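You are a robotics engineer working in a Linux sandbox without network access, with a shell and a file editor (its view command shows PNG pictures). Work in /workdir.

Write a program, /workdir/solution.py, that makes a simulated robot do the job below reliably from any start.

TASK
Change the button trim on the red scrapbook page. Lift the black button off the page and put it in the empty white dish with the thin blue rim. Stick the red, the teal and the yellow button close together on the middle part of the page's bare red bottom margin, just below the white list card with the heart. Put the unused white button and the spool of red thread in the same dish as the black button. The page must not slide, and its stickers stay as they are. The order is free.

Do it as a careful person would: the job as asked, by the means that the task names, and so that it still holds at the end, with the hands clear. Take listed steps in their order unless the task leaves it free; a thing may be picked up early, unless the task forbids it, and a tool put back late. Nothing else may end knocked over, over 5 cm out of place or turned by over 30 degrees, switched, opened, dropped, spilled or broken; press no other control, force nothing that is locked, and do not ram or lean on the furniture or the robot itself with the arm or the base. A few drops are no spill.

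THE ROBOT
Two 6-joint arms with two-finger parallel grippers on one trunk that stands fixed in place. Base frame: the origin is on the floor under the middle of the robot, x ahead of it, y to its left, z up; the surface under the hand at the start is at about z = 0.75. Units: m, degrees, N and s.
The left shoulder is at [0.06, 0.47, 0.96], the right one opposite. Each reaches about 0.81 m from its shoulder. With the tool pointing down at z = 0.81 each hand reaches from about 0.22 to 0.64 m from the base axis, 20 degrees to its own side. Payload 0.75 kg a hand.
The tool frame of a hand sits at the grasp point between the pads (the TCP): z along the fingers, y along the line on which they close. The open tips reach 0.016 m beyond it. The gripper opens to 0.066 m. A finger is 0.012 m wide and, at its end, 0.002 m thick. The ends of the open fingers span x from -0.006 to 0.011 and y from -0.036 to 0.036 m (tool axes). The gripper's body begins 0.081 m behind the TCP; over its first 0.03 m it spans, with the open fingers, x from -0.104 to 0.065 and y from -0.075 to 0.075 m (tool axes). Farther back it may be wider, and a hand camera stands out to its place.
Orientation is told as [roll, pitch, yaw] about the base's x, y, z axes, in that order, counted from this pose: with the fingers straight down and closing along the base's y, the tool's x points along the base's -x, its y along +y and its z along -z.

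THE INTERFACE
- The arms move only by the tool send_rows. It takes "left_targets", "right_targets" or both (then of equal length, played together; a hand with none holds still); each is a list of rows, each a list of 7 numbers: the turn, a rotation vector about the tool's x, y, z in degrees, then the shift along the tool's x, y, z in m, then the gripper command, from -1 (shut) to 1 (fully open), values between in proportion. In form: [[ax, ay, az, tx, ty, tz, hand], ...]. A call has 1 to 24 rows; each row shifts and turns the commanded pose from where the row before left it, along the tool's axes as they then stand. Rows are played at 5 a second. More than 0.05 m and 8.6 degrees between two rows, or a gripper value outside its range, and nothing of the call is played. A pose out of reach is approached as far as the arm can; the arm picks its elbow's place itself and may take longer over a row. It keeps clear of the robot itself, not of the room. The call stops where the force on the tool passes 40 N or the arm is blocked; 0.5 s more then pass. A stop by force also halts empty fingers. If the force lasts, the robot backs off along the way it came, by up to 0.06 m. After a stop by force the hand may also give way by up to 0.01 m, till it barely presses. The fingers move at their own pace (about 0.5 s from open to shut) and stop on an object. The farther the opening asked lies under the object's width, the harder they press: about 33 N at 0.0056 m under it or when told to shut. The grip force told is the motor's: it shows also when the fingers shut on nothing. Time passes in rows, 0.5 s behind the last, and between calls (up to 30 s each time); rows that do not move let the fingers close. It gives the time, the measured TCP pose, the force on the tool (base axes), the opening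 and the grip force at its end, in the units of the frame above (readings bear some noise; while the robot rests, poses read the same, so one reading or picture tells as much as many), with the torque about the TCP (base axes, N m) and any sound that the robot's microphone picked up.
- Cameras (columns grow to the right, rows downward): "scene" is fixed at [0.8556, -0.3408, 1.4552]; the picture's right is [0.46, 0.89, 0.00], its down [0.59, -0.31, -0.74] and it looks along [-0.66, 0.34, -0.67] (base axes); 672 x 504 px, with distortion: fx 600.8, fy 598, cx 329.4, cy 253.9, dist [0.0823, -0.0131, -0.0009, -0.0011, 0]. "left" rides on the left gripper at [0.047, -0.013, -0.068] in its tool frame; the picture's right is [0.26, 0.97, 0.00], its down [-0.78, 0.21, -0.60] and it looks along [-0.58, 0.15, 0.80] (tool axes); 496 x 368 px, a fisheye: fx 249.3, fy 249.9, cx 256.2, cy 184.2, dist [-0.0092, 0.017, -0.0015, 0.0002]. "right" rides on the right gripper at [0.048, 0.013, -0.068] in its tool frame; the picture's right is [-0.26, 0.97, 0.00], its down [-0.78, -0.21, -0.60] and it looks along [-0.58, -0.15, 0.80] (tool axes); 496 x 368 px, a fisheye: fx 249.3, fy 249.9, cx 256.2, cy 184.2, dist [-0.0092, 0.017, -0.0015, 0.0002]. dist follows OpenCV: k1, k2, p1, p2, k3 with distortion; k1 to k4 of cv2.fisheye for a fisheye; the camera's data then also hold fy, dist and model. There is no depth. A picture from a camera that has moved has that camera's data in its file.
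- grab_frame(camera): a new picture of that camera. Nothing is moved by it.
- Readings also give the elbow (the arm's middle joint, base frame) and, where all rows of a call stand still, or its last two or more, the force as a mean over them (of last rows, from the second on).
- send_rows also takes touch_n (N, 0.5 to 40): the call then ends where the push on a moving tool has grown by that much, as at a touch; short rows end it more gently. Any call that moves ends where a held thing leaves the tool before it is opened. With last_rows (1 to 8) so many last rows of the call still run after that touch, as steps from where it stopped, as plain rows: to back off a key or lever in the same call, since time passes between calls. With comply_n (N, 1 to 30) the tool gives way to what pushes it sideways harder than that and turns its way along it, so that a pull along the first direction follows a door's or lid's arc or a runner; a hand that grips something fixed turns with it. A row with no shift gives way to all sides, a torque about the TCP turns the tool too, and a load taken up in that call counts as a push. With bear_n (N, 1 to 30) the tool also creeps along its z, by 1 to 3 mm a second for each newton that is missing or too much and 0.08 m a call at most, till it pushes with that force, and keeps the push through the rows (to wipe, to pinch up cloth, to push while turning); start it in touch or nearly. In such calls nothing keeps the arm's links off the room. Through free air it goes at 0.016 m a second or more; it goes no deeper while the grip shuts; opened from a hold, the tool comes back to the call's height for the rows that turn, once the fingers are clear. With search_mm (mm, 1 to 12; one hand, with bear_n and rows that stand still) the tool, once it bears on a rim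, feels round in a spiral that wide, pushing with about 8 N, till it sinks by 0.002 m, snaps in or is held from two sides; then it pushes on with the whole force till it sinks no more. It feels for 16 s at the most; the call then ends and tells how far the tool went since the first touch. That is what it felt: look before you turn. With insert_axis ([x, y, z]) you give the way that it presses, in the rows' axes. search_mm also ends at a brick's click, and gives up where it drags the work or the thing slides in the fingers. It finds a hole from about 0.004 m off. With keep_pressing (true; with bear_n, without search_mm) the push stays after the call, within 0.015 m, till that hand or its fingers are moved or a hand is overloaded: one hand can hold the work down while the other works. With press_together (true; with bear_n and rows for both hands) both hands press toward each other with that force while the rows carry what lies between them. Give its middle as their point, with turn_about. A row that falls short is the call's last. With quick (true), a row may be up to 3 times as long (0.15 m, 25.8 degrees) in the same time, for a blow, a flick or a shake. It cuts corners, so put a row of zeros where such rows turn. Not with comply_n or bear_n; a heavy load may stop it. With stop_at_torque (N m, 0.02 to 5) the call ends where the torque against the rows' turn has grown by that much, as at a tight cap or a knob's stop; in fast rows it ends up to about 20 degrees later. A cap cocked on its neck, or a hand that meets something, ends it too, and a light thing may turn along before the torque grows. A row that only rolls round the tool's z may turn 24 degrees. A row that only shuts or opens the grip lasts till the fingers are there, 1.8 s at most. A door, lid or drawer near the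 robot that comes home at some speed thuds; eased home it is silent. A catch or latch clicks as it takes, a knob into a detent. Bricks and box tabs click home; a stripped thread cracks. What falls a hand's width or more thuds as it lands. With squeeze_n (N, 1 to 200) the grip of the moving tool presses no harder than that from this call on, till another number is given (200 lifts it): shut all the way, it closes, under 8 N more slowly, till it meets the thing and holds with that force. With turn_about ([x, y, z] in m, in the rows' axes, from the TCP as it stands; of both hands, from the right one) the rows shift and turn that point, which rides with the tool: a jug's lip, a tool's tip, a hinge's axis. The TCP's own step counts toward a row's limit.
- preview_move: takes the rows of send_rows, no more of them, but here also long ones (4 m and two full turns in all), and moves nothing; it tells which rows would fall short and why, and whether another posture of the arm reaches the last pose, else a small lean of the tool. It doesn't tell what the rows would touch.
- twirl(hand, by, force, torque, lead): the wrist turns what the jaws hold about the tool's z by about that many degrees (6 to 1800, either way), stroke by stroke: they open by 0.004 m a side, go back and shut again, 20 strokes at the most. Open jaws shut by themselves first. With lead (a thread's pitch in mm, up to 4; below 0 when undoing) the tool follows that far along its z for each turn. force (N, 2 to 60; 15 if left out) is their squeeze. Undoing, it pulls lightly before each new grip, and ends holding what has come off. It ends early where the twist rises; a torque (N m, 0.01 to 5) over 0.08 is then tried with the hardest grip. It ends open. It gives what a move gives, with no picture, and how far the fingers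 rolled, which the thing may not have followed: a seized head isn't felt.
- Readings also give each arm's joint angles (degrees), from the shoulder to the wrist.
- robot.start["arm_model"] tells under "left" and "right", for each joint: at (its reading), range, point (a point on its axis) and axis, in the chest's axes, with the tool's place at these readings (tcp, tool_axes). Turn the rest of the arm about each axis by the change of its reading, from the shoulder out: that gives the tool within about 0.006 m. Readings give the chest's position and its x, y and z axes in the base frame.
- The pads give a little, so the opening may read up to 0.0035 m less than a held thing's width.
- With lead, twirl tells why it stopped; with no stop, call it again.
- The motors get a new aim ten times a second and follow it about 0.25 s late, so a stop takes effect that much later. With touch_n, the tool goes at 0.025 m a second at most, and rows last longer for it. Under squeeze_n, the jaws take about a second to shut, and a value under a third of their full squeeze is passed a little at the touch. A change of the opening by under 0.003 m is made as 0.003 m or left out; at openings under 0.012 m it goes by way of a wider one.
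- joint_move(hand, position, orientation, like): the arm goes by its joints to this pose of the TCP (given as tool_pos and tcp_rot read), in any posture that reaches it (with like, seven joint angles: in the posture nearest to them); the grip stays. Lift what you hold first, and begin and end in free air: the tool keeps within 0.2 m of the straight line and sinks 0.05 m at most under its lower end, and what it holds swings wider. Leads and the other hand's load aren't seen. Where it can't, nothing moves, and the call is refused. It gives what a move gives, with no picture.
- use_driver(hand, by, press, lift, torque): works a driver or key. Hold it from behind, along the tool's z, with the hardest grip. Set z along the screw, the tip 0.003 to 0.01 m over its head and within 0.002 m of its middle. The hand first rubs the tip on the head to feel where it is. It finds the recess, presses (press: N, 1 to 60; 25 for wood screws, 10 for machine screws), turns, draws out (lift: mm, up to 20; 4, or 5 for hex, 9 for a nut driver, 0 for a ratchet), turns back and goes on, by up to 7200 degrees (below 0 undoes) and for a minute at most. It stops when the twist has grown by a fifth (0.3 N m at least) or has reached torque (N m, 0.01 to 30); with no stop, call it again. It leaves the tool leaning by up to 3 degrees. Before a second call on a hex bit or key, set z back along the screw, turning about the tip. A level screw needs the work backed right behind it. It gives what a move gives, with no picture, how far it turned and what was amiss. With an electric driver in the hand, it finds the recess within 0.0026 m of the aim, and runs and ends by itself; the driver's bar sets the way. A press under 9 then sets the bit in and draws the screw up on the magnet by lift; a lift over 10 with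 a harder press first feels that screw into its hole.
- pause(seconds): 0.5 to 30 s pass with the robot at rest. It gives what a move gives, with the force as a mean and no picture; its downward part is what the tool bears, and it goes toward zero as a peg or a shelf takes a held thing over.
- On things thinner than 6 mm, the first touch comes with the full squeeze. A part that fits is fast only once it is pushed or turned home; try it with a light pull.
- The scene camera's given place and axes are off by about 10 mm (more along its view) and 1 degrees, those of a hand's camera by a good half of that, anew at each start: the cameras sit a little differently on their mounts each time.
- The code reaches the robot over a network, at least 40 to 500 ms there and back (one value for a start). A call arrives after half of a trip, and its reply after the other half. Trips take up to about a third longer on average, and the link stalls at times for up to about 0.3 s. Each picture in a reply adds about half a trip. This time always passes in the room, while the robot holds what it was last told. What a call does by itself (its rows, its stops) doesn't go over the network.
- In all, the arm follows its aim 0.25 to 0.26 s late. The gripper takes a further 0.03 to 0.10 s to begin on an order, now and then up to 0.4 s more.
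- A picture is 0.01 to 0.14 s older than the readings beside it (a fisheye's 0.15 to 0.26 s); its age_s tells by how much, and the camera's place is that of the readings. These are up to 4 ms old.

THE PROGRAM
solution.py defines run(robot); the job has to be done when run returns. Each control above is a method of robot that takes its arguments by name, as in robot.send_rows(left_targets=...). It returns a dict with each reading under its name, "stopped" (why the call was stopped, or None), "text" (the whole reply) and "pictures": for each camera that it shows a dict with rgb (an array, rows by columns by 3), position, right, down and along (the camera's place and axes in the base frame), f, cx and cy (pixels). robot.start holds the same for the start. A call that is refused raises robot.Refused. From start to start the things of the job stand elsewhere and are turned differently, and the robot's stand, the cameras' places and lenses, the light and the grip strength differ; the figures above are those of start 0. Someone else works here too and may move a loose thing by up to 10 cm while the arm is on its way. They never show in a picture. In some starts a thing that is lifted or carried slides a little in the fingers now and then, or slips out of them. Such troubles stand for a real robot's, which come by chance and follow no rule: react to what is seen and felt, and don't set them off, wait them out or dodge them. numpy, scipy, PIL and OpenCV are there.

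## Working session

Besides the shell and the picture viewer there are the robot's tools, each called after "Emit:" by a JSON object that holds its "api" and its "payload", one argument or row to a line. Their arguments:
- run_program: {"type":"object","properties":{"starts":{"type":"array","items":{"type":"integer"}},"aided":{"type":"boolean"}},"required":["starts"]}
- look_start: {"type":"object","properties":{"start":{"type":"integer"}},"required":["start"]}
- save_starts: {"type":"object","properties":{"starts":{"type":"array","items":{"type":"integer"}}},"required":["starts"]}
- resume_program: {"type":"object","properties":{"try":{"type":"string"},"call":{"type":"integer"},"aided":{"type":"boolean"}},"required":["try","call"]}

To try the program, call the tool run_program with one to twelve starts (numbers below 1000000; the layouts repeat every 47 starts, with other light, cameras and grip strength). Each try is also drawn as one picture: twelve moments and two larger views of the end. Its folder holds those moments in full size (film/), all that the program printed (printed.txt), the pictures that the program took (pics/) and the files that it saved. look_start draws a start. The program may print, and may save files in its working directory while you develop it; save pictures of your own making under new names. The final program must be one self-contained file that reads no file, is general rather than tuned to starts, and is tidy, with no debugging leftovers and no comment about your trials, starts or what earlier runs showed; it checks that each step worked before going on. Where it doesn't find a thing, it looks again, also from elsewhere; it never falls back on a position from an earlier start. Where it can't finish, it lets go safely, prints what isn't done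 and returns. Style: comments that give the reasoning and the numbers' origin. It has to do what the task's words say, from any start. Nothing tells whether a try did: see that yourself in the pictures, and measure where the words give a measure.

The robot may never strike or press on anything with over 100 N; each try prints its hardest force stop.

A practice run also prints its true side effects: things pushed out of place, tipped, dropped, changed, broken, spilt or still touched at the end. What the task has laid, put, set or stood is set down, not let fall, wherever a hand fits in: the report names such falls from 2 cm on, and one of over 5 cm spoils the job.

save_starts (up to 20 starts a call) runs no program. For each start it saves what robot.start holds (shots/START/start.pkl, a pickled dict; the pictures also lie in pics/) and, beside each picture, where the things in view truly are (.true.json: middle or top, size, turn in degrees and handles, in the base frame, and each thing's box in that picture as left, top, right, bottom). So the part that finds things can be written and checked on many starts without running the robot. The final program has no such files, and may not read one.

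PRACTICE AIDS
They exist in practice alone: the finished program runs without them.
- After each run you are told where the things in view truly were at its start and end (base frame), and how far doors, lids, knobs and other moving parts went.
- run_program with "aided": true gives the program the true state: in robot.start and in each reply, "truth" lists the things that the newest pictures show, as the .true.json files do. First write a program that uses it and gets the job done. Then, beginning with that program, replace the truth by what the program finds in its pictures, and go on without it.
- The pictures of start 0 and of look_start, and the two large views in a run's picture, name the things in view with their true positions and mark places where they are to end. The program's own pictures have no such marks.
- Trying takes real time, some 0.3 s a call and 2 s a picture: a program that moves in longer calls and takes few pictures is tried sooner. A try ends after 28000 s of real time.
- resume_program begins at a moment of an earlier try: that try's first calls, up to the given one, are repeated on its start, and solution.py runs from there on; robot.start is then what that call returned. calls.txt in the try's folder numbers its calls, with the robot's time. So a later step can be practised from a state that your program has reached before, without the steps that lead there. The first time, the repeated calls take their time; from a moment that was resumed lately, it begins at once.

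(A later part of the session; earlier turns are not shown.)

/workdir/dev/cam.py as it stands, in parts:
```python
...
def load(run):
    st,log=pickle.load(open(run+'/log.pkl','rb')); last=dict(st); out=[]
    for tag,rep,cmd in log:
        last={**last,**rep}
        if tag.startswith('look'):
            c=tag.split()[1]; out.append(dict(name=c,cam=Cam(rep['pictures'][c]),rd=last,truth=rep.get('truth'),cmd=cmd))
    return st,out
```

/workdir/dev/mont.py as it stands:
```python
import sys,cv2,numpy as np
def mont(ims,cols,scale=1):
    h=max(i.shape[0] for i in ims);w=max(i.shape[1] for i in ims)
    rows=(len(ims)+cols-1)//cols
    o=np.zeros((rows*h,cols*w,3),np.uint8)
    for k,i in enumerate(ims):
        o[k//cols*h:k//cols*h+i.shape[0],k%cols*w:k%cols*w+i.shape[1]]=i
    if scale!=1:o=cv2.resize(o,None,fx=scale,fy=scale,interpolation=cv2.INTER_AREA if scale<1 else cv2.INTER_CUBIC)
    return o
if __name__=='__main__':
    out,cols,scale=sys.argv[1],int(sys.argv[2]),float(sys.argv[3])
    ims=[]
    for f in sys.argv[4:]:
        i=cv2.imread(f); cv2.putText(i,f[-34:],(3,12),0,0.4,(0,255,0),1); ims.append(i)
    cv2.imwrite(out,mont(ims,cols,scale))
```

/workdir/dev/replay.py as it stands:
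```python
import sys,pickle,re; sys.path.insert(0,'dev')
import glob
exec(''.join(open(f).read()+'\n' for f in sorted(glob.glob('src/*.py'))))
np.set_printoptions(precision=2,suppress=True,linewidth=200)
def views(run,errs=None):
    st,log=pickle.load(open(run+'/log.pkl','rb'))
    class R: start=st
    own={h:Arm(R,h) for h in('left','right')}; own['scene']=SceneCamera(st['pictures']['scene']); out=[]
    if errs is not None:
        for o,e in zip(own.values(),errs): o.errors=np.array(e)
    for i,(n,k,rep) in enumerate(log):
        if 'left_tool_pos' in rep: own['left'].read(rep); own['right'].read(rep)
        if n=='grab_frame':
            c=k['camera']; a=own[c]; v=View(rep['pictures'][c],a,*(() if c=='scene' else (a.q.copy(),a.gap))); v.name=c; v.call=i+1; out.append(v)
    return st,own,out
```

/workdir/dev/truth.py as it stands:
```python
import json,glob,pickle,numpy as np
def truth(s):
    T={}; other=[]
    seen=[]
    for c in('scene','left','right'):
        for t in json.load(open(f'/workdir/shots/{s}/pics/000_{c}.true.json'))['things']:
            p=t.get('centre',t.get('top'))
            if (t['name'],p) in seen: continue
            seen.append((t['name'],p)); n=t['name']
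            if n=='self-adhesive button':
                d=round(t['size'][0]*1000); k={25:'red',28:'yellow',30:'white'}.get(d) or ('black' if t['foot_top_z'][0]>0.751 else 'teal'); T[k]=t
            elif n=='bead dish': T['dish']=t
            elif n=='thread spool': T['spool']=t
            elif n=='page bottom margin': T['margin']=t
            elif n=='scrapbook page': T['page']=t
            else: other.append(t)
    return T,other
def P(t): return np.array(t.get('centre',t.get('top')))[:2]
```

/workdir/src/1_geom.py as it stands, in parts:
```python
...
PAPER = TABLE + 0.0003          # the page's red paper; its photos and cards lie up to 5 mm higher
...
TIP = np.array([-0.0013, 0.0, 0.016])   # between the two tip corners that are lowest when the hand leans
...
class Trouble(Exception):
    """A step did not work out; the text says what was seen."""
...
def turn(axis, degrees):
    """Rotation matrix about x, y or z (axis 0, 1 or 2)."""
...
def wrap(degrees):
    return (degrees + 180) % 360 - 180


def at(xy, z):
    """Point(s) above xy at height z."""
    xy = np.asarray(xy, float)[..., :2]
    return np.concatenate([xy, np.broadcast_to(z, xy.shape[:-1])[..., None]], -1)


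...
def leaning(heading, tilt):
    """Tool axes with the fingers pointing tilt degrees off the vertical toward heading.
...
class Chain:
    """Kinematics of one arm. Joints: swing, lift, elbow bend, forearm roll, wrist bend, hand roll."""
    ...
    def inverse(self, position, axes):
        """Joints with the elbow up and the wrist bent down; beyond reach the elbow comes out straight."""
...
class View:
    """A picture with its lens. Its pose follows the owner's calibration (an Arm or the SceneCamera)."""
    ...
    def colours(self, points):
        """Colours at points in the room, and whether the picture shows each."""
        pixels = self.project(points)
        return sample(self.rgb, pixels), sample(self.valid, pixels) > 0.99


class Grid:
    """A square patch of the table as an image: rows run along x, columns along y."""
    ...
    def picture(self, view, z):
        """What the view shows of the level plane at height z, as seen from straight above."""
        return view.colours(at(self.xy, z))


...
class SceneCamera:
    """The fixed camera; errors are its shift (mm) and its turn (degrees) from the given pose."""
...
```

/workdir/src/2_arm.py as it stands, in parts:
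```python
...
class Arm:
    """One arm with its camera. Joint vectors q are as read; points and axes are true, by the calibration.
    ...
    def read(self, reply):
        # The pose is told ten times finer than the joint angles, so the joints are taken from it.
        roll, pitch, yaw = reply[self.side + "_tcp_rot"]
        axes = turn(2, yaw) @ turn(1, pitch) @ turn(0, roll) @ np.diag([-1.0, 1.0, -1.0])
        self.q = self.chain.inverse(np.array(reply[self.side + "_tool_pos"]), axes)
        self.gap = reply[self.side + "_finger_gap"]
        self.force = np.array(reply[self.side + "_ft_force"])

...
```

```bash
cd /workdir && python3 - <<'E'
import sys; sys.path.insert(0,'/workdir/dev')
from truth import *
names={}
for s in range(30):
    T,o=truth(s)
    for t in o:
        top=t.get('foot_top_z',[0,t.get('top_z',0)])[1]
        names.setdefault(t['name'],[]).append([*(P(t)-P(T['margin'])),top,t.get('size',[0])[0]])
for n,v in names.items():
    v=np.array(v); print(n,len(v),v.min(0).round(3),v.max(0).round(3))
E
python3 dev/mont.py dev/a.png 3 0.8 shots/{2,3,5,9,19,29}/pics/000_scene.png
```

```text
film strip paper 26 [0.025 0.285 0.75  0.   ] [0.025 0.286 0.75  0.   ]
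black paper offcut 26 [-0.002  0.331  0.75   0.   ] [-0.002  0.332  0.75   0.   ]
paper camera 25 [0.025 0.307 0.753 0.   ] [0.025 0.308 0.753 0.   ]
paper pennant 12 [0.028 0.312 0.753 0.   ] [0.028 0.313 0.753 0.   ]
paper word strip 12 [-0.008  0.359  0.751  0.   ] [-0.008  0.36   0.751  0.   ]
paper label 15 [0.001 0.353 0.752 0.   ] [0.001 0.354 0.752 0.   ]
short piece of twine 21 [ 0.073 -0.029  0.753  0.   ] [0.075 0.033 0.753 0.   ]
paper film frame 5 [0.064 0.301 0.753 0.   ] [0.064 0.302 0.753 0.   ]
heart sticker 14 [ 0.057 -0.063  0.752  0.027] [ 0.085 -0.004  0.752  0.027]
seat ticket 7 [0.024 0.356 0.752 0.   ] [0.024 0.357 0.752 0.   ]
white tape roll 7 [0.026 0.363 0.763 0.107] [0.027 0.364 0.763 0.107]
round paper tag 6 [0.059 0.324 0.754 0.   ] [0.059 0.325 0.754 0.   ]
small paper flag 4 [0.006 0.338 0.752 0.   ] [0.006 0.339 0.752 0.   ]
ticket booth sticker 11 [-0.014 -0.177  0.757  0.055] [ 0.115 -0.135  0.757  0.055]
brown tape roll 4 [0.119 0.232 0.756 0.085] [0.119 0.232 0.756 0.085]
paper ticket 2 [0.027 0.365 0.753 0.   ] [0.027 0.365 0.753 0.   ]
long piece of twine 9 [ 0.019 -0.138  0.755  0.   ] [ 0.11  -0.085  0.755  0.   ]
paper clock face 1 [0.027 0.312 0.752 0.   ] [0.027 0.312 0.752 0.   ]
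card strip 1 [ 0.012 -0.62   0.75   0.045] [ 0.012 -0.62   0.75   0.045]
punch lever 1 [ 0.107 -0.725  0.     0.   ] [ 0.107 -0.725  0.     0.   ]
```

View /workdir/dev/a.png

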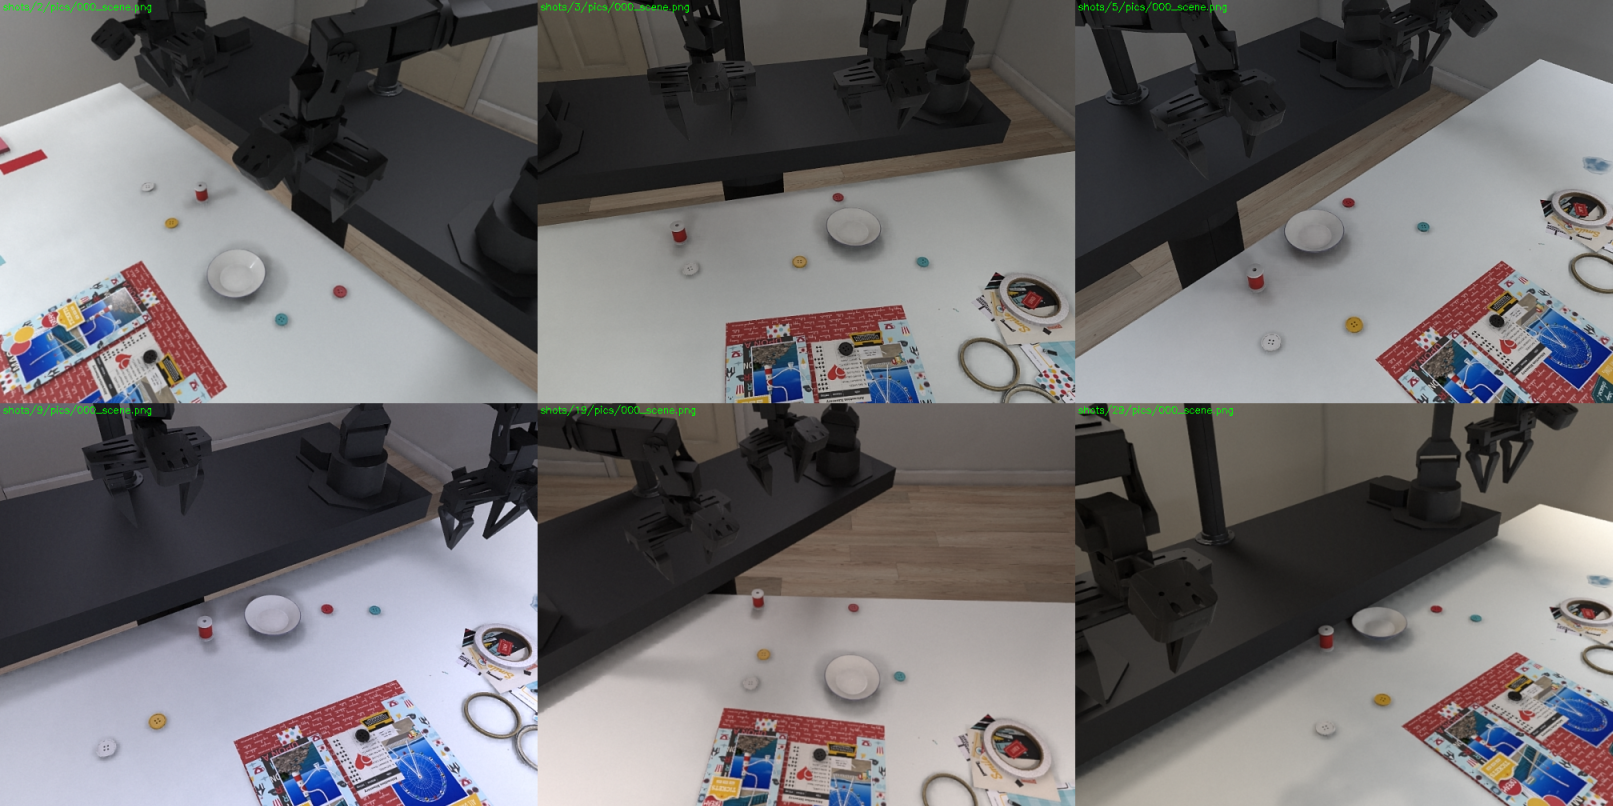

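```bash
cd /workdir && python3 - <<'E'
exec(open('dev/replay.py').read())
errs=[[-1.1,-0.29,-0.31,4.11,-0.73,-2.49,1.29,1.61,4.13,-0.27,0.01,0.58],[0.78,-0.73,-1.37,-1.3,-0.65,1.23,-5.43,-7.98,2.2,0.,-0.89,0.37],[9.16,10.1,1.56,-0.24,0.36,-0.63]]
st,own,vs=views('runs/007_start0',errs)
Rm=turn(2,-95)[:2,:2]; mid=np.array([0.518,0.004])+Rm@[0.013,0.130]
u=np.arange(-0.19,0.19,0.0005); U,V=np.meshgrid(u,-u); xy=mid+np.stack([U,V],-1)@Rm.T
ims=[]
for i in (2,7):
    im,ok=vs[i].colours(at(xy,0.751)); im=im*(0.4+0.6*ok[...,None]); im=im.astype(np.uint8).copy()
    for t in np.arange(-0.15,0.151,0.05):
        p=int((t+0.19)/0.0005); cv2.line(im,(p,0),(p,8),(0,255,0)); cv2.line(im,(0,p),(8,p),(0,255,0))
        for t2 in np.arange(-0.15,0.151,0.05): cv2.circle(im,(p,int((t2+0.19)/0.0005)),2,(0,255,0),-1)
    ims.append(im)
cv2.imwrite('dev/a.png',np.hstack(ims)[...,::-1])
E
```

```text
(no output)
```

View /workdir/dev/a.png

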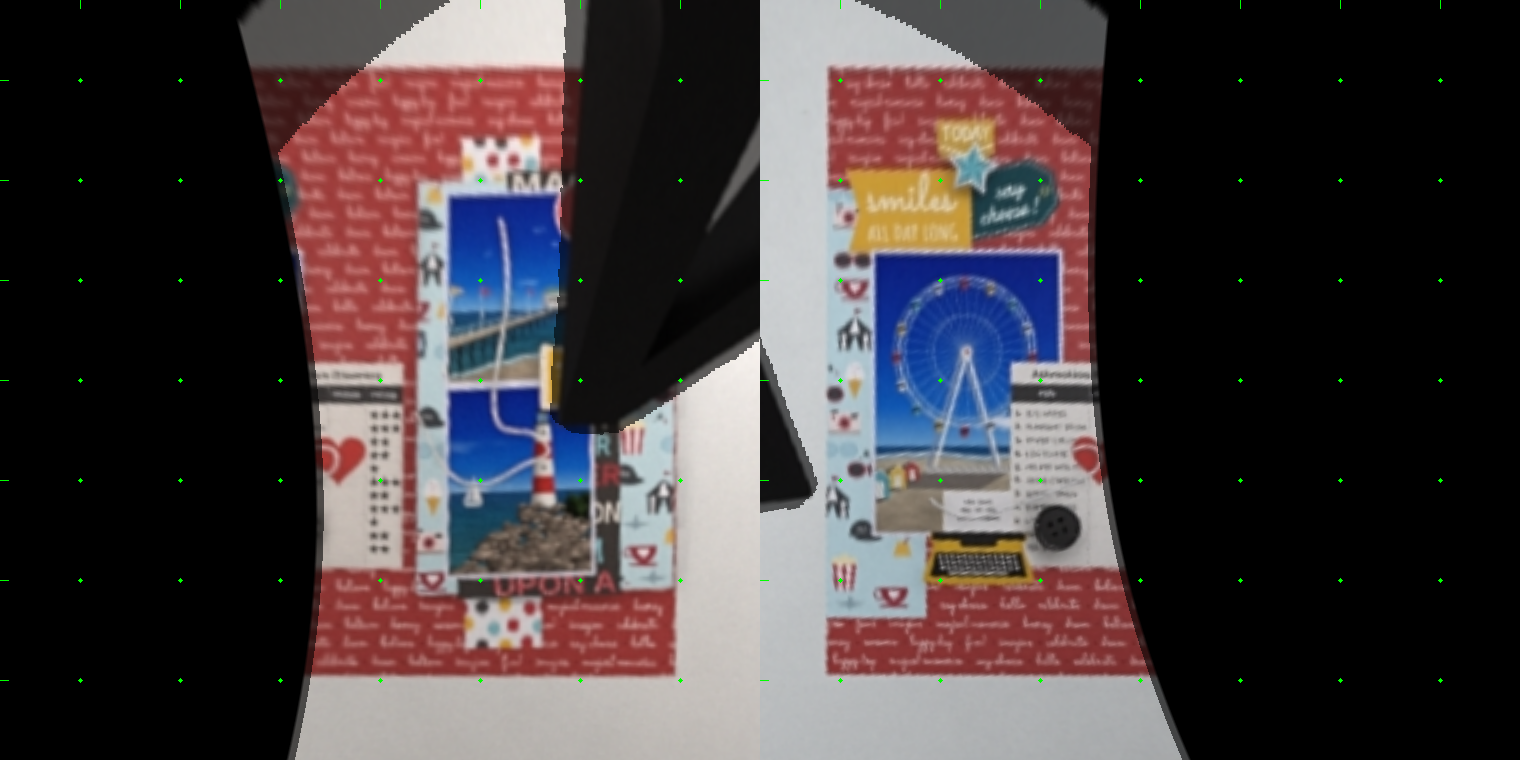

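```bash
cd /workdir && cat > src/4_page.py <<'E'
# ---------------------------------------------------------------- the page

def ramp(value, low, high):
    """0 at low, 1 at high, linear between."""
    return np.clip((value - low) / (high - low), 0, 1)


def tints(rgb):
    """Red and blue against green as log ratios, which shade and exposure leave nearly alone."""
    logs = np.log(rgb + 8)
    return logs[..., 0] - logs[..., 1], logs[..., 2] - logs[..., 1]


def redness(rgb):
    red, blue = tints(rgb)
    return ramp(red, 0.25, 0.5) * ramp(blue, -0.45, -0.25)


def blueness(rgb):
    red, blue = tints(rgb)
    return ramp(blue - red, 0.4, 0.7) * ramp(blue, 0.1, 0.25)


class Page:
    """The 12 inch page. Its own frame: u to the right and v upward as one reads it, from its middle."""

    HALF = 0.1525
    # What covers the red paper, as (left, right, bottom, top), measured on a flattened picture of the page:
    # left photo with its stickers, the strip beside it, typewriter, list card, right panel, dotted tab.
    COVERED = np.array([[-152.5, -33, -82, 98], [-152.5, -102, -123, 0], [-102, -49, -107, 0],
                        [-58, 17.5, -99, 4], [24, 152.5, -113, 94], [47.5, 86, -139, 117]]) / 1000
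    SKIES = np.array([[-125, -33, -35, 57], [40, 110, -60, 87]]) / 1000     # the blue of the photos

    def __init__(self, views):
        """Search the whole table, at any turn, for the pattern of red paper and blue photos."""
        grid, patch = Grid((0.6, 0.0), np.array([0.5, 0.7]), 0.005), Grid((0, 0), 0.26, 0.005)
        pictures = [grid.picture(view, PAPER) for view in views]
        seen = np.maximum(sum(valid for _, valid in pictures), 1)
        red, blue = (np.float32(sum(colour(rgb) * valid for rgb, valid in pictures) / seen) for colour in (redness, blueness))
        best = (0, None, None)
        for yaw in range(0, 360, 4):
            uv = patch.xy @ turn(2, yaw)[:2, :2]
            near = abs(uv).max(-1) < self.HALF + 0.03
            score = sum(cv2.filter2D(found, -1, np.float32(near * (2 * wanted - 1)), borderType=cv2.BORDER_CONSTANT)
                        for found, wanted in ((red, self.bare(uv, 0.005)), (blue, self.inside(uv, self.SKIES, 0.005))))
            if score.max() > best[0]:
                best = score.max(), grid.xy.reshape(-1, 2)[score.argmax()], yaw
        self.score, self.middle, self.yaw = best
        if self.score * grid.step ** 2 < 0.004:     # the pattern has 0.045 square metres: a tenth of it will do
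            raise Trouble("the red page is not to be seen")

    @staticmethod
    def inside(uv, boxes, blur):
        """1 within any of the boxes, 0 outside, with edges that are blur wide."""
        u, v = uv[..., :1], uv[..., 1:]
        depth = np.minimum(np.minimum(u - boxes[:, 0], boxes[:, 1] - u), np.minimum(v - boxes[:, 2], boxes[:, 3] - v))
        return ramp(depth.max(-1), -blur / 2, blur / 2)

    def bare(self, uv, blur):
        return ramp(self.HALF - abs(uv).max(-1), -blur / 2, blur / 2) * (1 - self.inside(uv, self.COVERED, blur))

    def local(self, xy):
        return (np.asarray(xy)[..., :2] - self.middle) @ turn(2, self.yaw)[:2, :2]

    def world(self, uv):
        return self.middle + turn(2, self.yaw)[:2, :2] @ uv

    def covers(self, xy, margin=0.0):
        return abs(self.local(xy)).max(-1) < self.HALF + margin

    def refine(self, views):
        """Fit the outline of the bare red paper near the bottom margin; returns the share that agrees."""
        grid = Grid(self.world((0, -0.12)), 0.2, 0.0015)
        xy, red = [], []
        for view in views:
            rgb, valid = grid.picture(view, PAPER)
            # Closing fills in the white script, whose strokes are up to 3 mm wide.
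            found = cv2.morphologyEx(np.float32(redness(rgb) * valid), cv2.MORPH_CLOSE, np.ones((3, 3)))
            valid = ndimage.binary_erosion(valid, iterations=2) & self.covers(grid.xy, 0.02) & (self.local(grid.xy)[..., 1] < -0.09)
            xy.append(grid.xy[valid])
            red.append(found[valid])
        xy, red = np.vstack(xy), np.concatenate(red)
        if red.sum() * grid.step ** 2 < 0.001:
            return 0.0
        for blur in (0.02, 0.004):
            uv = self.local(xy)

            def misfit(change, uv=uv, blur=blur):
                return self.bare((uv - change[:2] / 1000) @ turn(2, change[2])[:2, :2], blur) - red

            change = least_squares(lambda c: np.r_[misfit(c), 0.1 * c], np.zeros(3), diff_step=0.01, max_nfev=15).x
            self.middle, self.yaw = self.world(change[:2] / 1000), self.yaw + change[2]
        wanted = self.bare(self.local(xy), 0.004)
        return np.minimum(wanted, red).sum() / np.maximum(wanted, red).sum()
E
cat > dev/tpage.py <<'E'
exec(open('dev/replay.py').read())
from truth import *
import time
for s in range(30):
    st=pickle.load(open(f'shots/{s}/start.pkl','rb'))
    class R: start=st
    vs=[View(st['pictures']['scene'],SceneCamera(st['pictures']['scene']))]
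    for h in('left','right'):
        a=Arm(R,h); vs.append(View(st['pictures'][h],a,a.q,a.gap))
    T,_=truth(s); t=time.time(); row='%2d'%s
    for sub in(vs,vs[:1]):
        p=Page(sub); row+=' | %.4f %s %4.0f'%(p.score*25e-6,np.round((p.world((-0.013,-0.13))-P(T['margin']))*1e3),wrap(p.yaw-T['margin']['yaw']))
    a=p.refine(vs[:1]); row+=' | %.2f %s %4.1f'%(a,np.round((p.world((-0.013,-0.13))-P(T['margin']))*1e3),wrap(p.yaw-T['margin']['yaw']))
    print(row,'%.1f'%(time.time()-t))
E
python3 dev/tpage.py
```

```text
 0 | 0.0178 [-26.   8.]   -1 | 0.0134 [251. -37.] -177 | 0.00 [251. -37.] -177.0 1.3
 1 | 0.0219 [ -1. -13.]   -1 | 0.0240 [ -1. -13.]   -1 | 0.87 [  2. -18.]  0.5 1.5
 2 | 0.0199 [ -8. -17.]    7 | 0.0180 [ -6. -13.]   -1 | 0.88 [ -8. -14.]  0.3 1.5
 3 | 0.0174 [-6. 10.]   -9 | 0.0143 [245. -46.]  179 | 0.00 [245. -46.] 179.0 1.3
 4 | 0.0060 [54. 63.]   -1 | 0.0142 [-16.   8.]   -1 | 0.89 [-16.   6.]  0.4 1.5
 5 | 0.0237 [-4. 11.]   -5 | 0.0186 [-1.  3.]   -1 | 0.88 [-2. -2.]  0.5 1.5
 6 | 0.0211 [-1. 23.]   -1 | 0.0118 [275. -26.]  179 | 0.00 [275. -26.] 179.0 1.4
 7 | 0.0285 [ 23. -12.]    3 | 0.0113 [280. -57.]  179 | 0.00 [280. -57.] 179.0 1.4
 8 | 0.0096 [ 37. -11.]    7 | 0.0173 [-17.  -1.]    3 | 0.86 [-19.  -3.]  1.5 1.5
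 9 | 0.0200 [-6.  2.]   -1 | 0.0171 [-6. -3.]   -1 | 0.89 [-5. -4.] -0.8 1.5
10 | 0.0279 [ 9. -2.]   -1 | 0.0357 [ 9. -2.]   -1 | 0.90 [ 8. -5.]  0.4 1.5
11 | 0.0243 [9. 8.]   -1 | 0.0338 [14.  8.]   -1 | 0.89 [9. 8.] -0.2 1.5
12 | 0.0235 [-6.  8.]   -1 | 0.0142 [ 9. 13.]   -1 | 0.89 [ 9. 11.]  1.3 1.5
13 | 0.0158 [-4. -4.]   -5 | 0.0322 [-11. -17.]   -1 | 0.89 [-11. -17.] -1.1 1.5
14 | 0.0200 [ 3. -6.]    3 | 0.0141 [245. -61.]  179 | 0.00 [245. -61.] 179.0 1.3
15 | 0.0083 [ 79. -17.]   -1 | 0.0131 [-6. -2.]   -1 | 0.88 [-3. -5.]  0.3 1.5
16 | 0.0215 [ 2. -2.]    7 | 0.0170 [  4. -13.]   -1 | 0.89 [  4. -14.] -0.1 1.5
17 | 0.0243 [6. 0.]   -5 | 0.0132 [14. -8.]   -1 | 0.87 [14. -9.]  0.9 1.5
18 | 0.0126 [-37.  -7.]    3 | 0.0136 [265. -57.]  179 | 0.00 [265. -57.] 179.0 1.4
19 | 0.0286 [-15.  -1.]    0 | 0.0137 [ 153. -197.] -180 | 0.00 [ 153. -197.] -180.0 1.3
20 | 0.0240 [14. -7.]   -1 | 0.0293 [ 19. -17.]   -1 | 0.90 [ 18. -16.]  0.3 1.4
21 | 0.0278 [-4.  0.]   -5 | 0.0138 [255. -37.]  179 | 0.00 [255. -37.] 179.0 1.3
22 | 0.0124 [ 4. 13.]   -1 | 0.0323 [-1. 13.]   -1 | 0.89 [-0.  7.]  0.5 1.4
23 | 0.0184 [-9. 20.]   -5 | 0.0143 [235. -67.]  179 | 0.00 [235. -67.] 179.0 1.3
24 | 0.0174 [ 9. 23.]   -1 | 0.0323 [ 4. 28.]   -1 | 0.86 [ 3. 28.] -0.6 1.5
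25 | 0.0297 [13. 24.]    3 | 0.0136 [19. 18.]   -1 | 0.87 [18. 18.]  0.8 1.5
26 | 0.0186 [4. 3.]   -1 | 0.0311 [9. 3.]   -1 | 0.90 [5. 1.] -0.2 1.5
27 | 0.0163 [-12.   4.]    3 | 0.0218 [-21.  13.]   -1 | 0.90 [-22.  13.] -0.1 1.5
28 | 0.0276 [4. 8.]   -1 | 0.0125 [-6. -2.]   -1 | 0.87 [-6. -4.]  0.9 1.5
29 | 0.0191 [-12.   8.]    3 | 0.0230 [-6. 17.]   -1 | 0.85 [-4. 11.] -0.2 1.5
```

```bash
cd /workdir && python3 - <<'E'
s=open('src/4_page.py').read()
a=s.index('        pictures = [grid.picture'); b=s.index('        self.score, self.middle')
s=s[:a]+'''        pictures = [grid.picture(view, PAPER) for view in views]
        pictures = [(rgb, valid & (rgb.max(-1) > 60)) for rgb, valid in pictures]      # the arms are black
        count = sum(valid for _, valid in pictures)
        red, blue = (np.float32(sum(colour(rgb) * valid for rgb, valid in pictures) / np.maximum(count, 1))
                     for colour in (redness, blueness))

        def overlap(image, pattern):
            return cv2.filter2D(np.float32(image), -1, np.float32(pattern), borderType=cv2.BORDER_CONSTANT)

        best = (0, None, None)
        for yaw in range(0, 360, 4):
            uv = patch.xy @ turn(2, yaw)[:2, :2]
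            near = abs(uv).max(-1) < self.HALF + 0.03
            bare, sky = self.bare(uv, 0.005), self.inside(uv, self.SKIES, 0.005)
            # Colour where it belongs counts for the pose; colour elsewhere, or missing, counts against it.
            score = overlap(red, 2.6 * bare - near) + overlap(blue, 2.6 * sky - near) - 0.6 * overlap(count > 0, bare + sky)
            if score.max() > best[0]:
                best = score.max(), grid.xy.reshape(-1, 2)[score.argmax()], yaw
'''+s[b:]
open('src/4_page.py','w').write(s)
E
sed -i 's/for sub in(vs,vs\[:1\]):/for sub in(vs[1:2],vs[2:],vs[:1]):/; s/        p=Page(sub); row+=\(.*\)$/        try: p=Page(sub); row+=\1\n        except Trouble: row+=" | none"/' dev/tpage.py; python3 dev/tpage.py
```

```text
 0 | 0.0082 [-27. -16.]    3 | 0.0105 [-42.  -1.]    3 | 0.0102 [-2. -6.]    3 | 0.88 [-2. -7.]  1.3 2.9
 1 | 0.0177 [  4. -33.]   -1 | 0.0152 [-17.   3.]    3 | 0.0188 [  4. -13.]   -1 | 0.87 [  2. -18.]  0.5 2.9
 2 | 0.0105 [-26.   7.]   -1 | 0.0087 [19.  7.]   -1 | 0.0129 [ -6. -13.]   -1 | 0.88 [ -8. -14.]  0.3 2.9
 3 | 0.0080 [ 28. -21.]    3 | 0.0120 [-19.  -4.]   -5 | 0.0096 [-6.  3.]   -1 | 0.88 [-7.  1.]  0.5 2.8
 4 | 0.0182 [48. 44.]    3 | 0.0154 [ 13. -46.]    3 | 0.0103 [-16.   8.]   -1 | 0.89 [-16.   6.]  0.4 2.8
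 5 | 0.0178 [-4. 11.]   -5 | 0.0057 [-47. -11.]    3 | 0.0157 [-1.  3.]   -1 | 0.88 [-2. -2.]  0.5 2.9
 6 | 0.0170 [-11.   3.]   -1 | 0.0098 [-7.  9.]    3 | 0.0082 [19. 28.]   -1 | 0.87 [19. 24.]  1.0 2.9
 7 | 0.0112 [9. 2.]   -1 | 0.0105 [24.  2.]   -1 | 0.0086 [ 24. -13.]   -1 | 0.87 [ 23. -15.] -0.3 2.9
 8 | 0.0101 [14. -7.]   -1 | 0.0068 [43.  4.]    3 | 0.0133 [-17.  -6.]    3 | 0.86 [-19.  -3.]  1.5 2.9
 9 | 0.0089 [27.  3.]    7 | 0.0102 [-21.   7.]   -1 | 0.0146 [-6. -3.]   -1 | 0.89 [-5. -4.] -0.8 2.9
10 | 0.0101 [ 22. -11.]    7 | 0.0118 [-16.  -2.]   -1 | 0.0300 [ 9. -2.]   -1 | 0.90 [ 8. -5.]  0.4 2.9
11 | 0.0123 [-6. -7.]   -1 | 0.0147 [ 24. -17.]   -1 | 0.0274 [14.  8.]   -1 | 0.89 [9. 8.] -0.2 2.9
12 | 0.0116 [-16.   8.]   -1 | 0.0118 [-6.  3.]   -1 | 0.0110 [ 9. 13.]   -1 | 0.89 [ 9. 11.]  1.3 3.0
13 | 0.0097 [26. -9.]   -5 | 0.0099 [-1. 23.]   -1 | 0.0251 [ -6. -17.]   -1 | 0.89 [-11. -17.] -1.1 3.1
14 | 0.0065 [ 4. -7.]   -1 | 0.0080 [ 8. -6.]    3 | 0.0098 [-11. -17.]   -1 | 0.88 [ -8. -18.] -0.5 2.9
15 | 0.0078 [ 74. -27.]   -1 | none | 0.0094 [-1. -2.]   -1 | 0.88 [-3. -5.]  0.3 2.8
16 | 0.0080 [-17. -27.]    3 | 0.0162 [2. 3.]    7 | 0.0128 [  4. -13.]   -1 | 0.89 [  4. -14.] -0.1 2.8
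17 | 0.0122 [  9. -13.]   -1 | 0.0096 [-14.   0.]   -5 | 0.0091 [14. -8.]   -1 | 0.87 [14. -9.]  0.9 2.8
18 | 0.0114 [-42.  -7.]    3 | 0.0070 [-9. 30.]   -5 | 0.0075 [14. -3.]   -1 | 0.89 [12. -5.]  0.9 2.9
19 | none | 0.0228 [-15.  -1.]    0 | 0.0091 [ 5. 14.]    0 | 0.87 [ 5. 14.] -0.7 2.9
20 | 0.0077 [8. 4.]    3 | 0.0168 [  8. -11.]    3 | 0.0232 [ 24. -17.]   -1 | 0.90 [ 18. -17.]  0.3 2.9
21 | 0.0080 [  4. -13.]   -1 | 0.0121 [-6. -8.]   -1 | 0.0110 [-1.  7.]   -1 | 0.89 [1. 5.] -0.5 2.8
22 | 0.0230 [22. -6.]    7 | none | 0.0263 [-1. 13.]   -1 | 0.89 [-0.  7.]  0.5 2.9
23 | 0.0121 [  8. -42.]    3 | 0.0157 [-16.  17.]   -1 | 0.0110 [-17. -27.]    3 | 0.88 [-18. -26.]  0.5 2.9
24 | 0.0085 [24.  8.]   -1 | 0.0169 [24. -2.]   -1 | 0.0235 [ 4. 28.]   -1 | 0.86 [ 3. 28.] -0.6 3.0
25 | 0.0260 [13. 24.]    3 | 0.0051 [-7. 29.]    3 | 0.0102 [19. 18.]   -1 | 0.87 [18. 18.]  0.8 3.0
26 | none | 0.0101 [-16.   3.]   -1 | 0.0243 [9. 3.]   -1 | 0.90 [5. 1.] -0.2 3.1
27 | 0.0134 [-12. -26.]    3 | 0.0082 [19. 18.]   -1 | 0.0170 [-21.  13.]   -1 | 0.90 [-22.  13.] -0.1 2.8
28 | 0.0178 [ 9. 13.]   -1 | 0.0148 [-7. -1.]    3 | 0.0084 [-6. -2.]   -1 | 0.87 [-6. -4.]  0.9 2.8
29 | 0.0085 [-23.  13.]    7 | none | 0.0179 [-6. 17.]   -1 | 0.85 [-4. 11.] -0.2 2.8
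```

```bash
cd /workdir && python3 - <<'E'
import pickle,numpy as np
st=pickle.load(open('shots/0/start.pkl','rb'))
for h in('left','right'): print(st['arm_model'][h]['range'], st['arm_model'][h]['at'])
exec(open('dev/replay.py').read())
class R: start=st
for h in('left','right'): print(Arm(R,h).q)
st,log=pickle.load(open('runs/004_start0/log.pkl','rb'))
for n,k,r in log:
    if n=='preview_move': print({a:b for a,b in r.items() if a not in('truth','pictures')}); break
st,log=pickle.load(open('runs/007_start0/log.pkl','rb'))
for i,(n,k,r) in enumerate(log[:40]):
    if n=='send_rows': print(i,r['time'],len(k.get('left_targets',k.get('right_targets'))),end=' | ')
E
grep -n preview -A8 runs/004_start0/solution.py runs/006_start0/solution.py | head -40
```

```text
[[-175.0, 175.0], [-104.0, 70.0], [0.0, 0.0], [2.0, 178.0], [-175.0, 175.0], [-105.0, 126.0], [-175.0, 175.0]] [50.44, 8.87, 0.0, 79.72, 0.03, 92.12, 50.33]
[[-175.0, 175.0], [-104.0, 70.0], [0.0, 0.0], [2.0, 178.0], [-175.0, 175.0], [-105.0, 126.0], [-175.0, 175.0]] [59.91, 11.79, 0.0, 72.65, 0.04, 96.29, 59.85]
[-50.45  69.9   68.45   0.01  92.09 -50.34]
[59.9  66.94 61.32  0.05 96.34 59.9 ]
0 4.8 21 | 1 9.5 21 | 3 14.2 19 | 5 17.3 12 | 7 19.8 9 | 9 22.1 8 | 11 24.4 8 | 13 30.6 24 | 14 35.0 19 | 16 38.1 12 | 18 40.6 9 | 20 42.9 8 | 22 45.2 8 | 24 53.4 24 | 25 58.9 24 | 26 60.3 4 | 27 62.2 7 | 29 63.9 5 | 30 64.7 1 | 31 66.7 7 | 33 68.8 7 | 34 69.8 2 | 35 70.8 2 | 36 71.7 2 | 38 73.4 4 | runs/004_start0/solution.py:45:    r=robot.preview_move(left_targets=[[0,0,0,0.26,0,0.19,1]]); print(r)
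runs/004_start0/solution.py:46:    r=robot.preview_move(left_targets=[[0,0,0,-0.22,-0.2,0.19,1]]); print(r)
runs/004_start0/solution.py:47:    r=robot.preview_move(left_targets=[[0,0,0,-0.1,0,0.1,1]]); print(r)
runs/004_start0/solution.py-48-    b.go('left',[0.5,0.05,0.85]);b.look('left')
runs/004_start0/solution.py-49-    b.go('left',[0.45,0.15,0.80]);b.look('left')
runs/004_start0/solution.py-50-    for z in [0.79,0.785,0.78,0.775,0.77,0.765,0.76,0.755,0.75]:
runs/004_start0/solution.py-51-        b.go('left',[0.45,0.15,z],hold=2)
runs/004_start0/solution.py-52-    b.look('left');b.look('scene')
runs/004_start0/solution.py-53-    b.go('left',[0.45,0.15,0.8],hold=2)
runs/004_start0/solution.py-54-    r=b.go('left',[0.45,0.15,0.74],step=0.003,touch_n=3); print(r['text'])
runs/004_start0/solution.py-55-    r=b.go('left',b.cmd['left'][0],hold=2)
```

```bash
cd /workdir && cut -c1-700 runs/004_start0/printed.txt | grep -i -m4 "short"; python3 - <<'E'
exec(open('/workdir/dev/replay.py').read())
st=pickle.load(open('shots/0/start.pkl','rb'))
class R: start=st
c=Chain(st,'left')
# reach table: best bend for distances
for d in (0.15,0.2,0.25,0.3,0.6,0.65,0.68,0.70,0.72):
    row='%.2f'%d
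    for tilt in(25,32,38):
        for off in(10,15,25,45,80):
            R_=leaning(-off,tilt); p=c.shoulder*[1,1,0]+[d,0,0.752]; q=c.inverse(p-R_@TIP,R_)
            row+=' %3d/%3d/%4d'%(q[2],q[4],q[5]) if tilt!=25 else ''
        row+=' |'
    print(row)
E
```

```text
{'stopped': None, 'text': "left hand would fall short: row 1 (row 1: the arm would meet the robot's body; short by 0.017 m and 0.0 degrees; no clear posture reaches the last pose from here; it does with the tool turned by [0.0, 15.0, 0.0] degrees about the base axes)", 'left hand would fall short': "row 1 (row 1: the arm would meet the robot's body; short by 0.017 m and 0.0 degrees; no clear posture reaches the last pose from here; it does with the tool turned by [0.0, 15.0, 0.0] degrees about the base axes)", 'truth': [{'name': 'self-adhesive button', 'centre': [0.571, 0.025, 0.754], 'size': [0.023, 0.023, 0.005], 'yaw': -70.0, 'tilt': 0, 'foot_top_z': [0.752, 0.757]}, {'name': 'bead dish',
{'stopped': None, 'text': 'left hand would fall short: row 1 (row 1: the arm is stretched; short by 0.35 m and 0.0 degrees; no clear posture reaches the last pose from here)', 'left hand would fall short': 'row 1 (row 1: the arm is stretched; short by 0.35 m and 0.0 degrees; no clear posture reaches the last pose from here)', 'truth': [{'name': 'self-adhesive button', 'centre': [0.571, 0.025, 0.754], 'size': [0.023, 0.023, 0.005], 'yaw': -70.0, 'tilt': 0, 'foot_top_z': [0.752, 0.757]}, {'name': 'bead dish', 'centre': [0.249, -0.06, 0.762], 'size': [0.11, 0.11, 0.024], 'yaw': 92.0, 'tilt': 0, 'foot_top_z': [0.75, 0.774]}, {'name': 'self-adhesive button', 'centre': [0.227, 0.207, 0.753], 'size
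{'stopped': None, 'text': 'left hand would fall short: row 1 (row 1: joint 3 at its end (1 is at the shoulder); short by 0.13 m and 0.0 degrees; no clear posture reaches the last pose from here; it does with the tool turned by [-21.0, -21.0, 0.0] degrees about the base axes)', 'left hand would fall short': 'row 1 (row 1: joint 3 at its end (1 is at the shoulder); short by 0.13 m and 0.0 degrees; no clear posture reaches the last pose from here; it does with the tool turned by [-21.0, -21.0, 0.0] degrees about the base axes)', 'truth': [{'name': 'self-adhesive button', 'centre': [0.571, 0.025, 0.754], 'size': [0.023, 0.023, 0.005], 'yaw': -70.0, 'tilt': 0, 'foot_top_z': [0.752, 0.757]}, {'nam
0.15 | 170/ 59/  21 169/ 52/  25 166/ 41/  25 159/ 32/  10 146/ 35/  -9 | 170/ 77/  44 169/ 63/  46 166/ 47/  39 158/ 36/  17 144/ 40/  -5 |
0.20 | 162/ 41/   5 161/ 39/   7 158/ 35/   6 152/ 31/  -4 138/ 38/ -19 | 164/ 59/  12 163/ 54/  15 160/ 46/  16 152/ 38/   4 136/ 43/ -13 |
0.25 | 152/ 30/   0 152/ 30/  -1 150/ 29/  -5 143/ 30/ -17 129/ 40/ -27 | 155/ 44/   3 154/ 43/   4 151/ 39/   3 144/ 37/  -7 128/ 45/ -22 |
0.30 | 143/ 23/  -6 142/ 23/ -10 140/ 24/ -17 134/ 28/ -30 120/ 43/ -36 | 146/ 35/  -1 145/ 34/  -2 142/ 33/  -6 135/ 35/ -19 118/ 48/ -29 |
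0.60 |  72/ 20/-151  71/ 22/-140  68/ 28/-122  59/ 43/-101  24/ 77/ -81 |  77/ 11/-129  76/ 15/-116  73/ 23/-103  62/ 41/ -90  23/ 79/ -78 |
0.65 |  54/ 29/-158  53/ 31/-148  49/ 36/-132  36/ 53/-111   0/ 88/ -88 |  60/ 19/-147  59/ 22/-135  56/ 29/-119  41/ 48/-101   0/ 88/ -86 |
0.68 |  39/ 36/-161  38/ 38/-152  33/ 44/-137   1/ 68/-121   0/ 88/ -89 |  48/ 25/-153  47/ 27/-143  42/ 35/-127  21/ 56/-110   0/ 88/ -87 |
0.70 |  26/ 43/-163  24/ 45/-155  16/ 52/-142   0/ 69/-122   0/ 87/ -89 |  38/ 30/-157  36/ 32/-147  30/ 40/-132   0/ 65/-118   0/ 88/ -87 |
0.72 |   0/ 56/-165   0/ 57/-158   0/ 60/-145   0/ 69/-122   0/ 87/ -89 |  24/ 37/-160  21/ 40/-151   8/ 50/-139   0/ 65/-118   0/ 87/ -87 |
```

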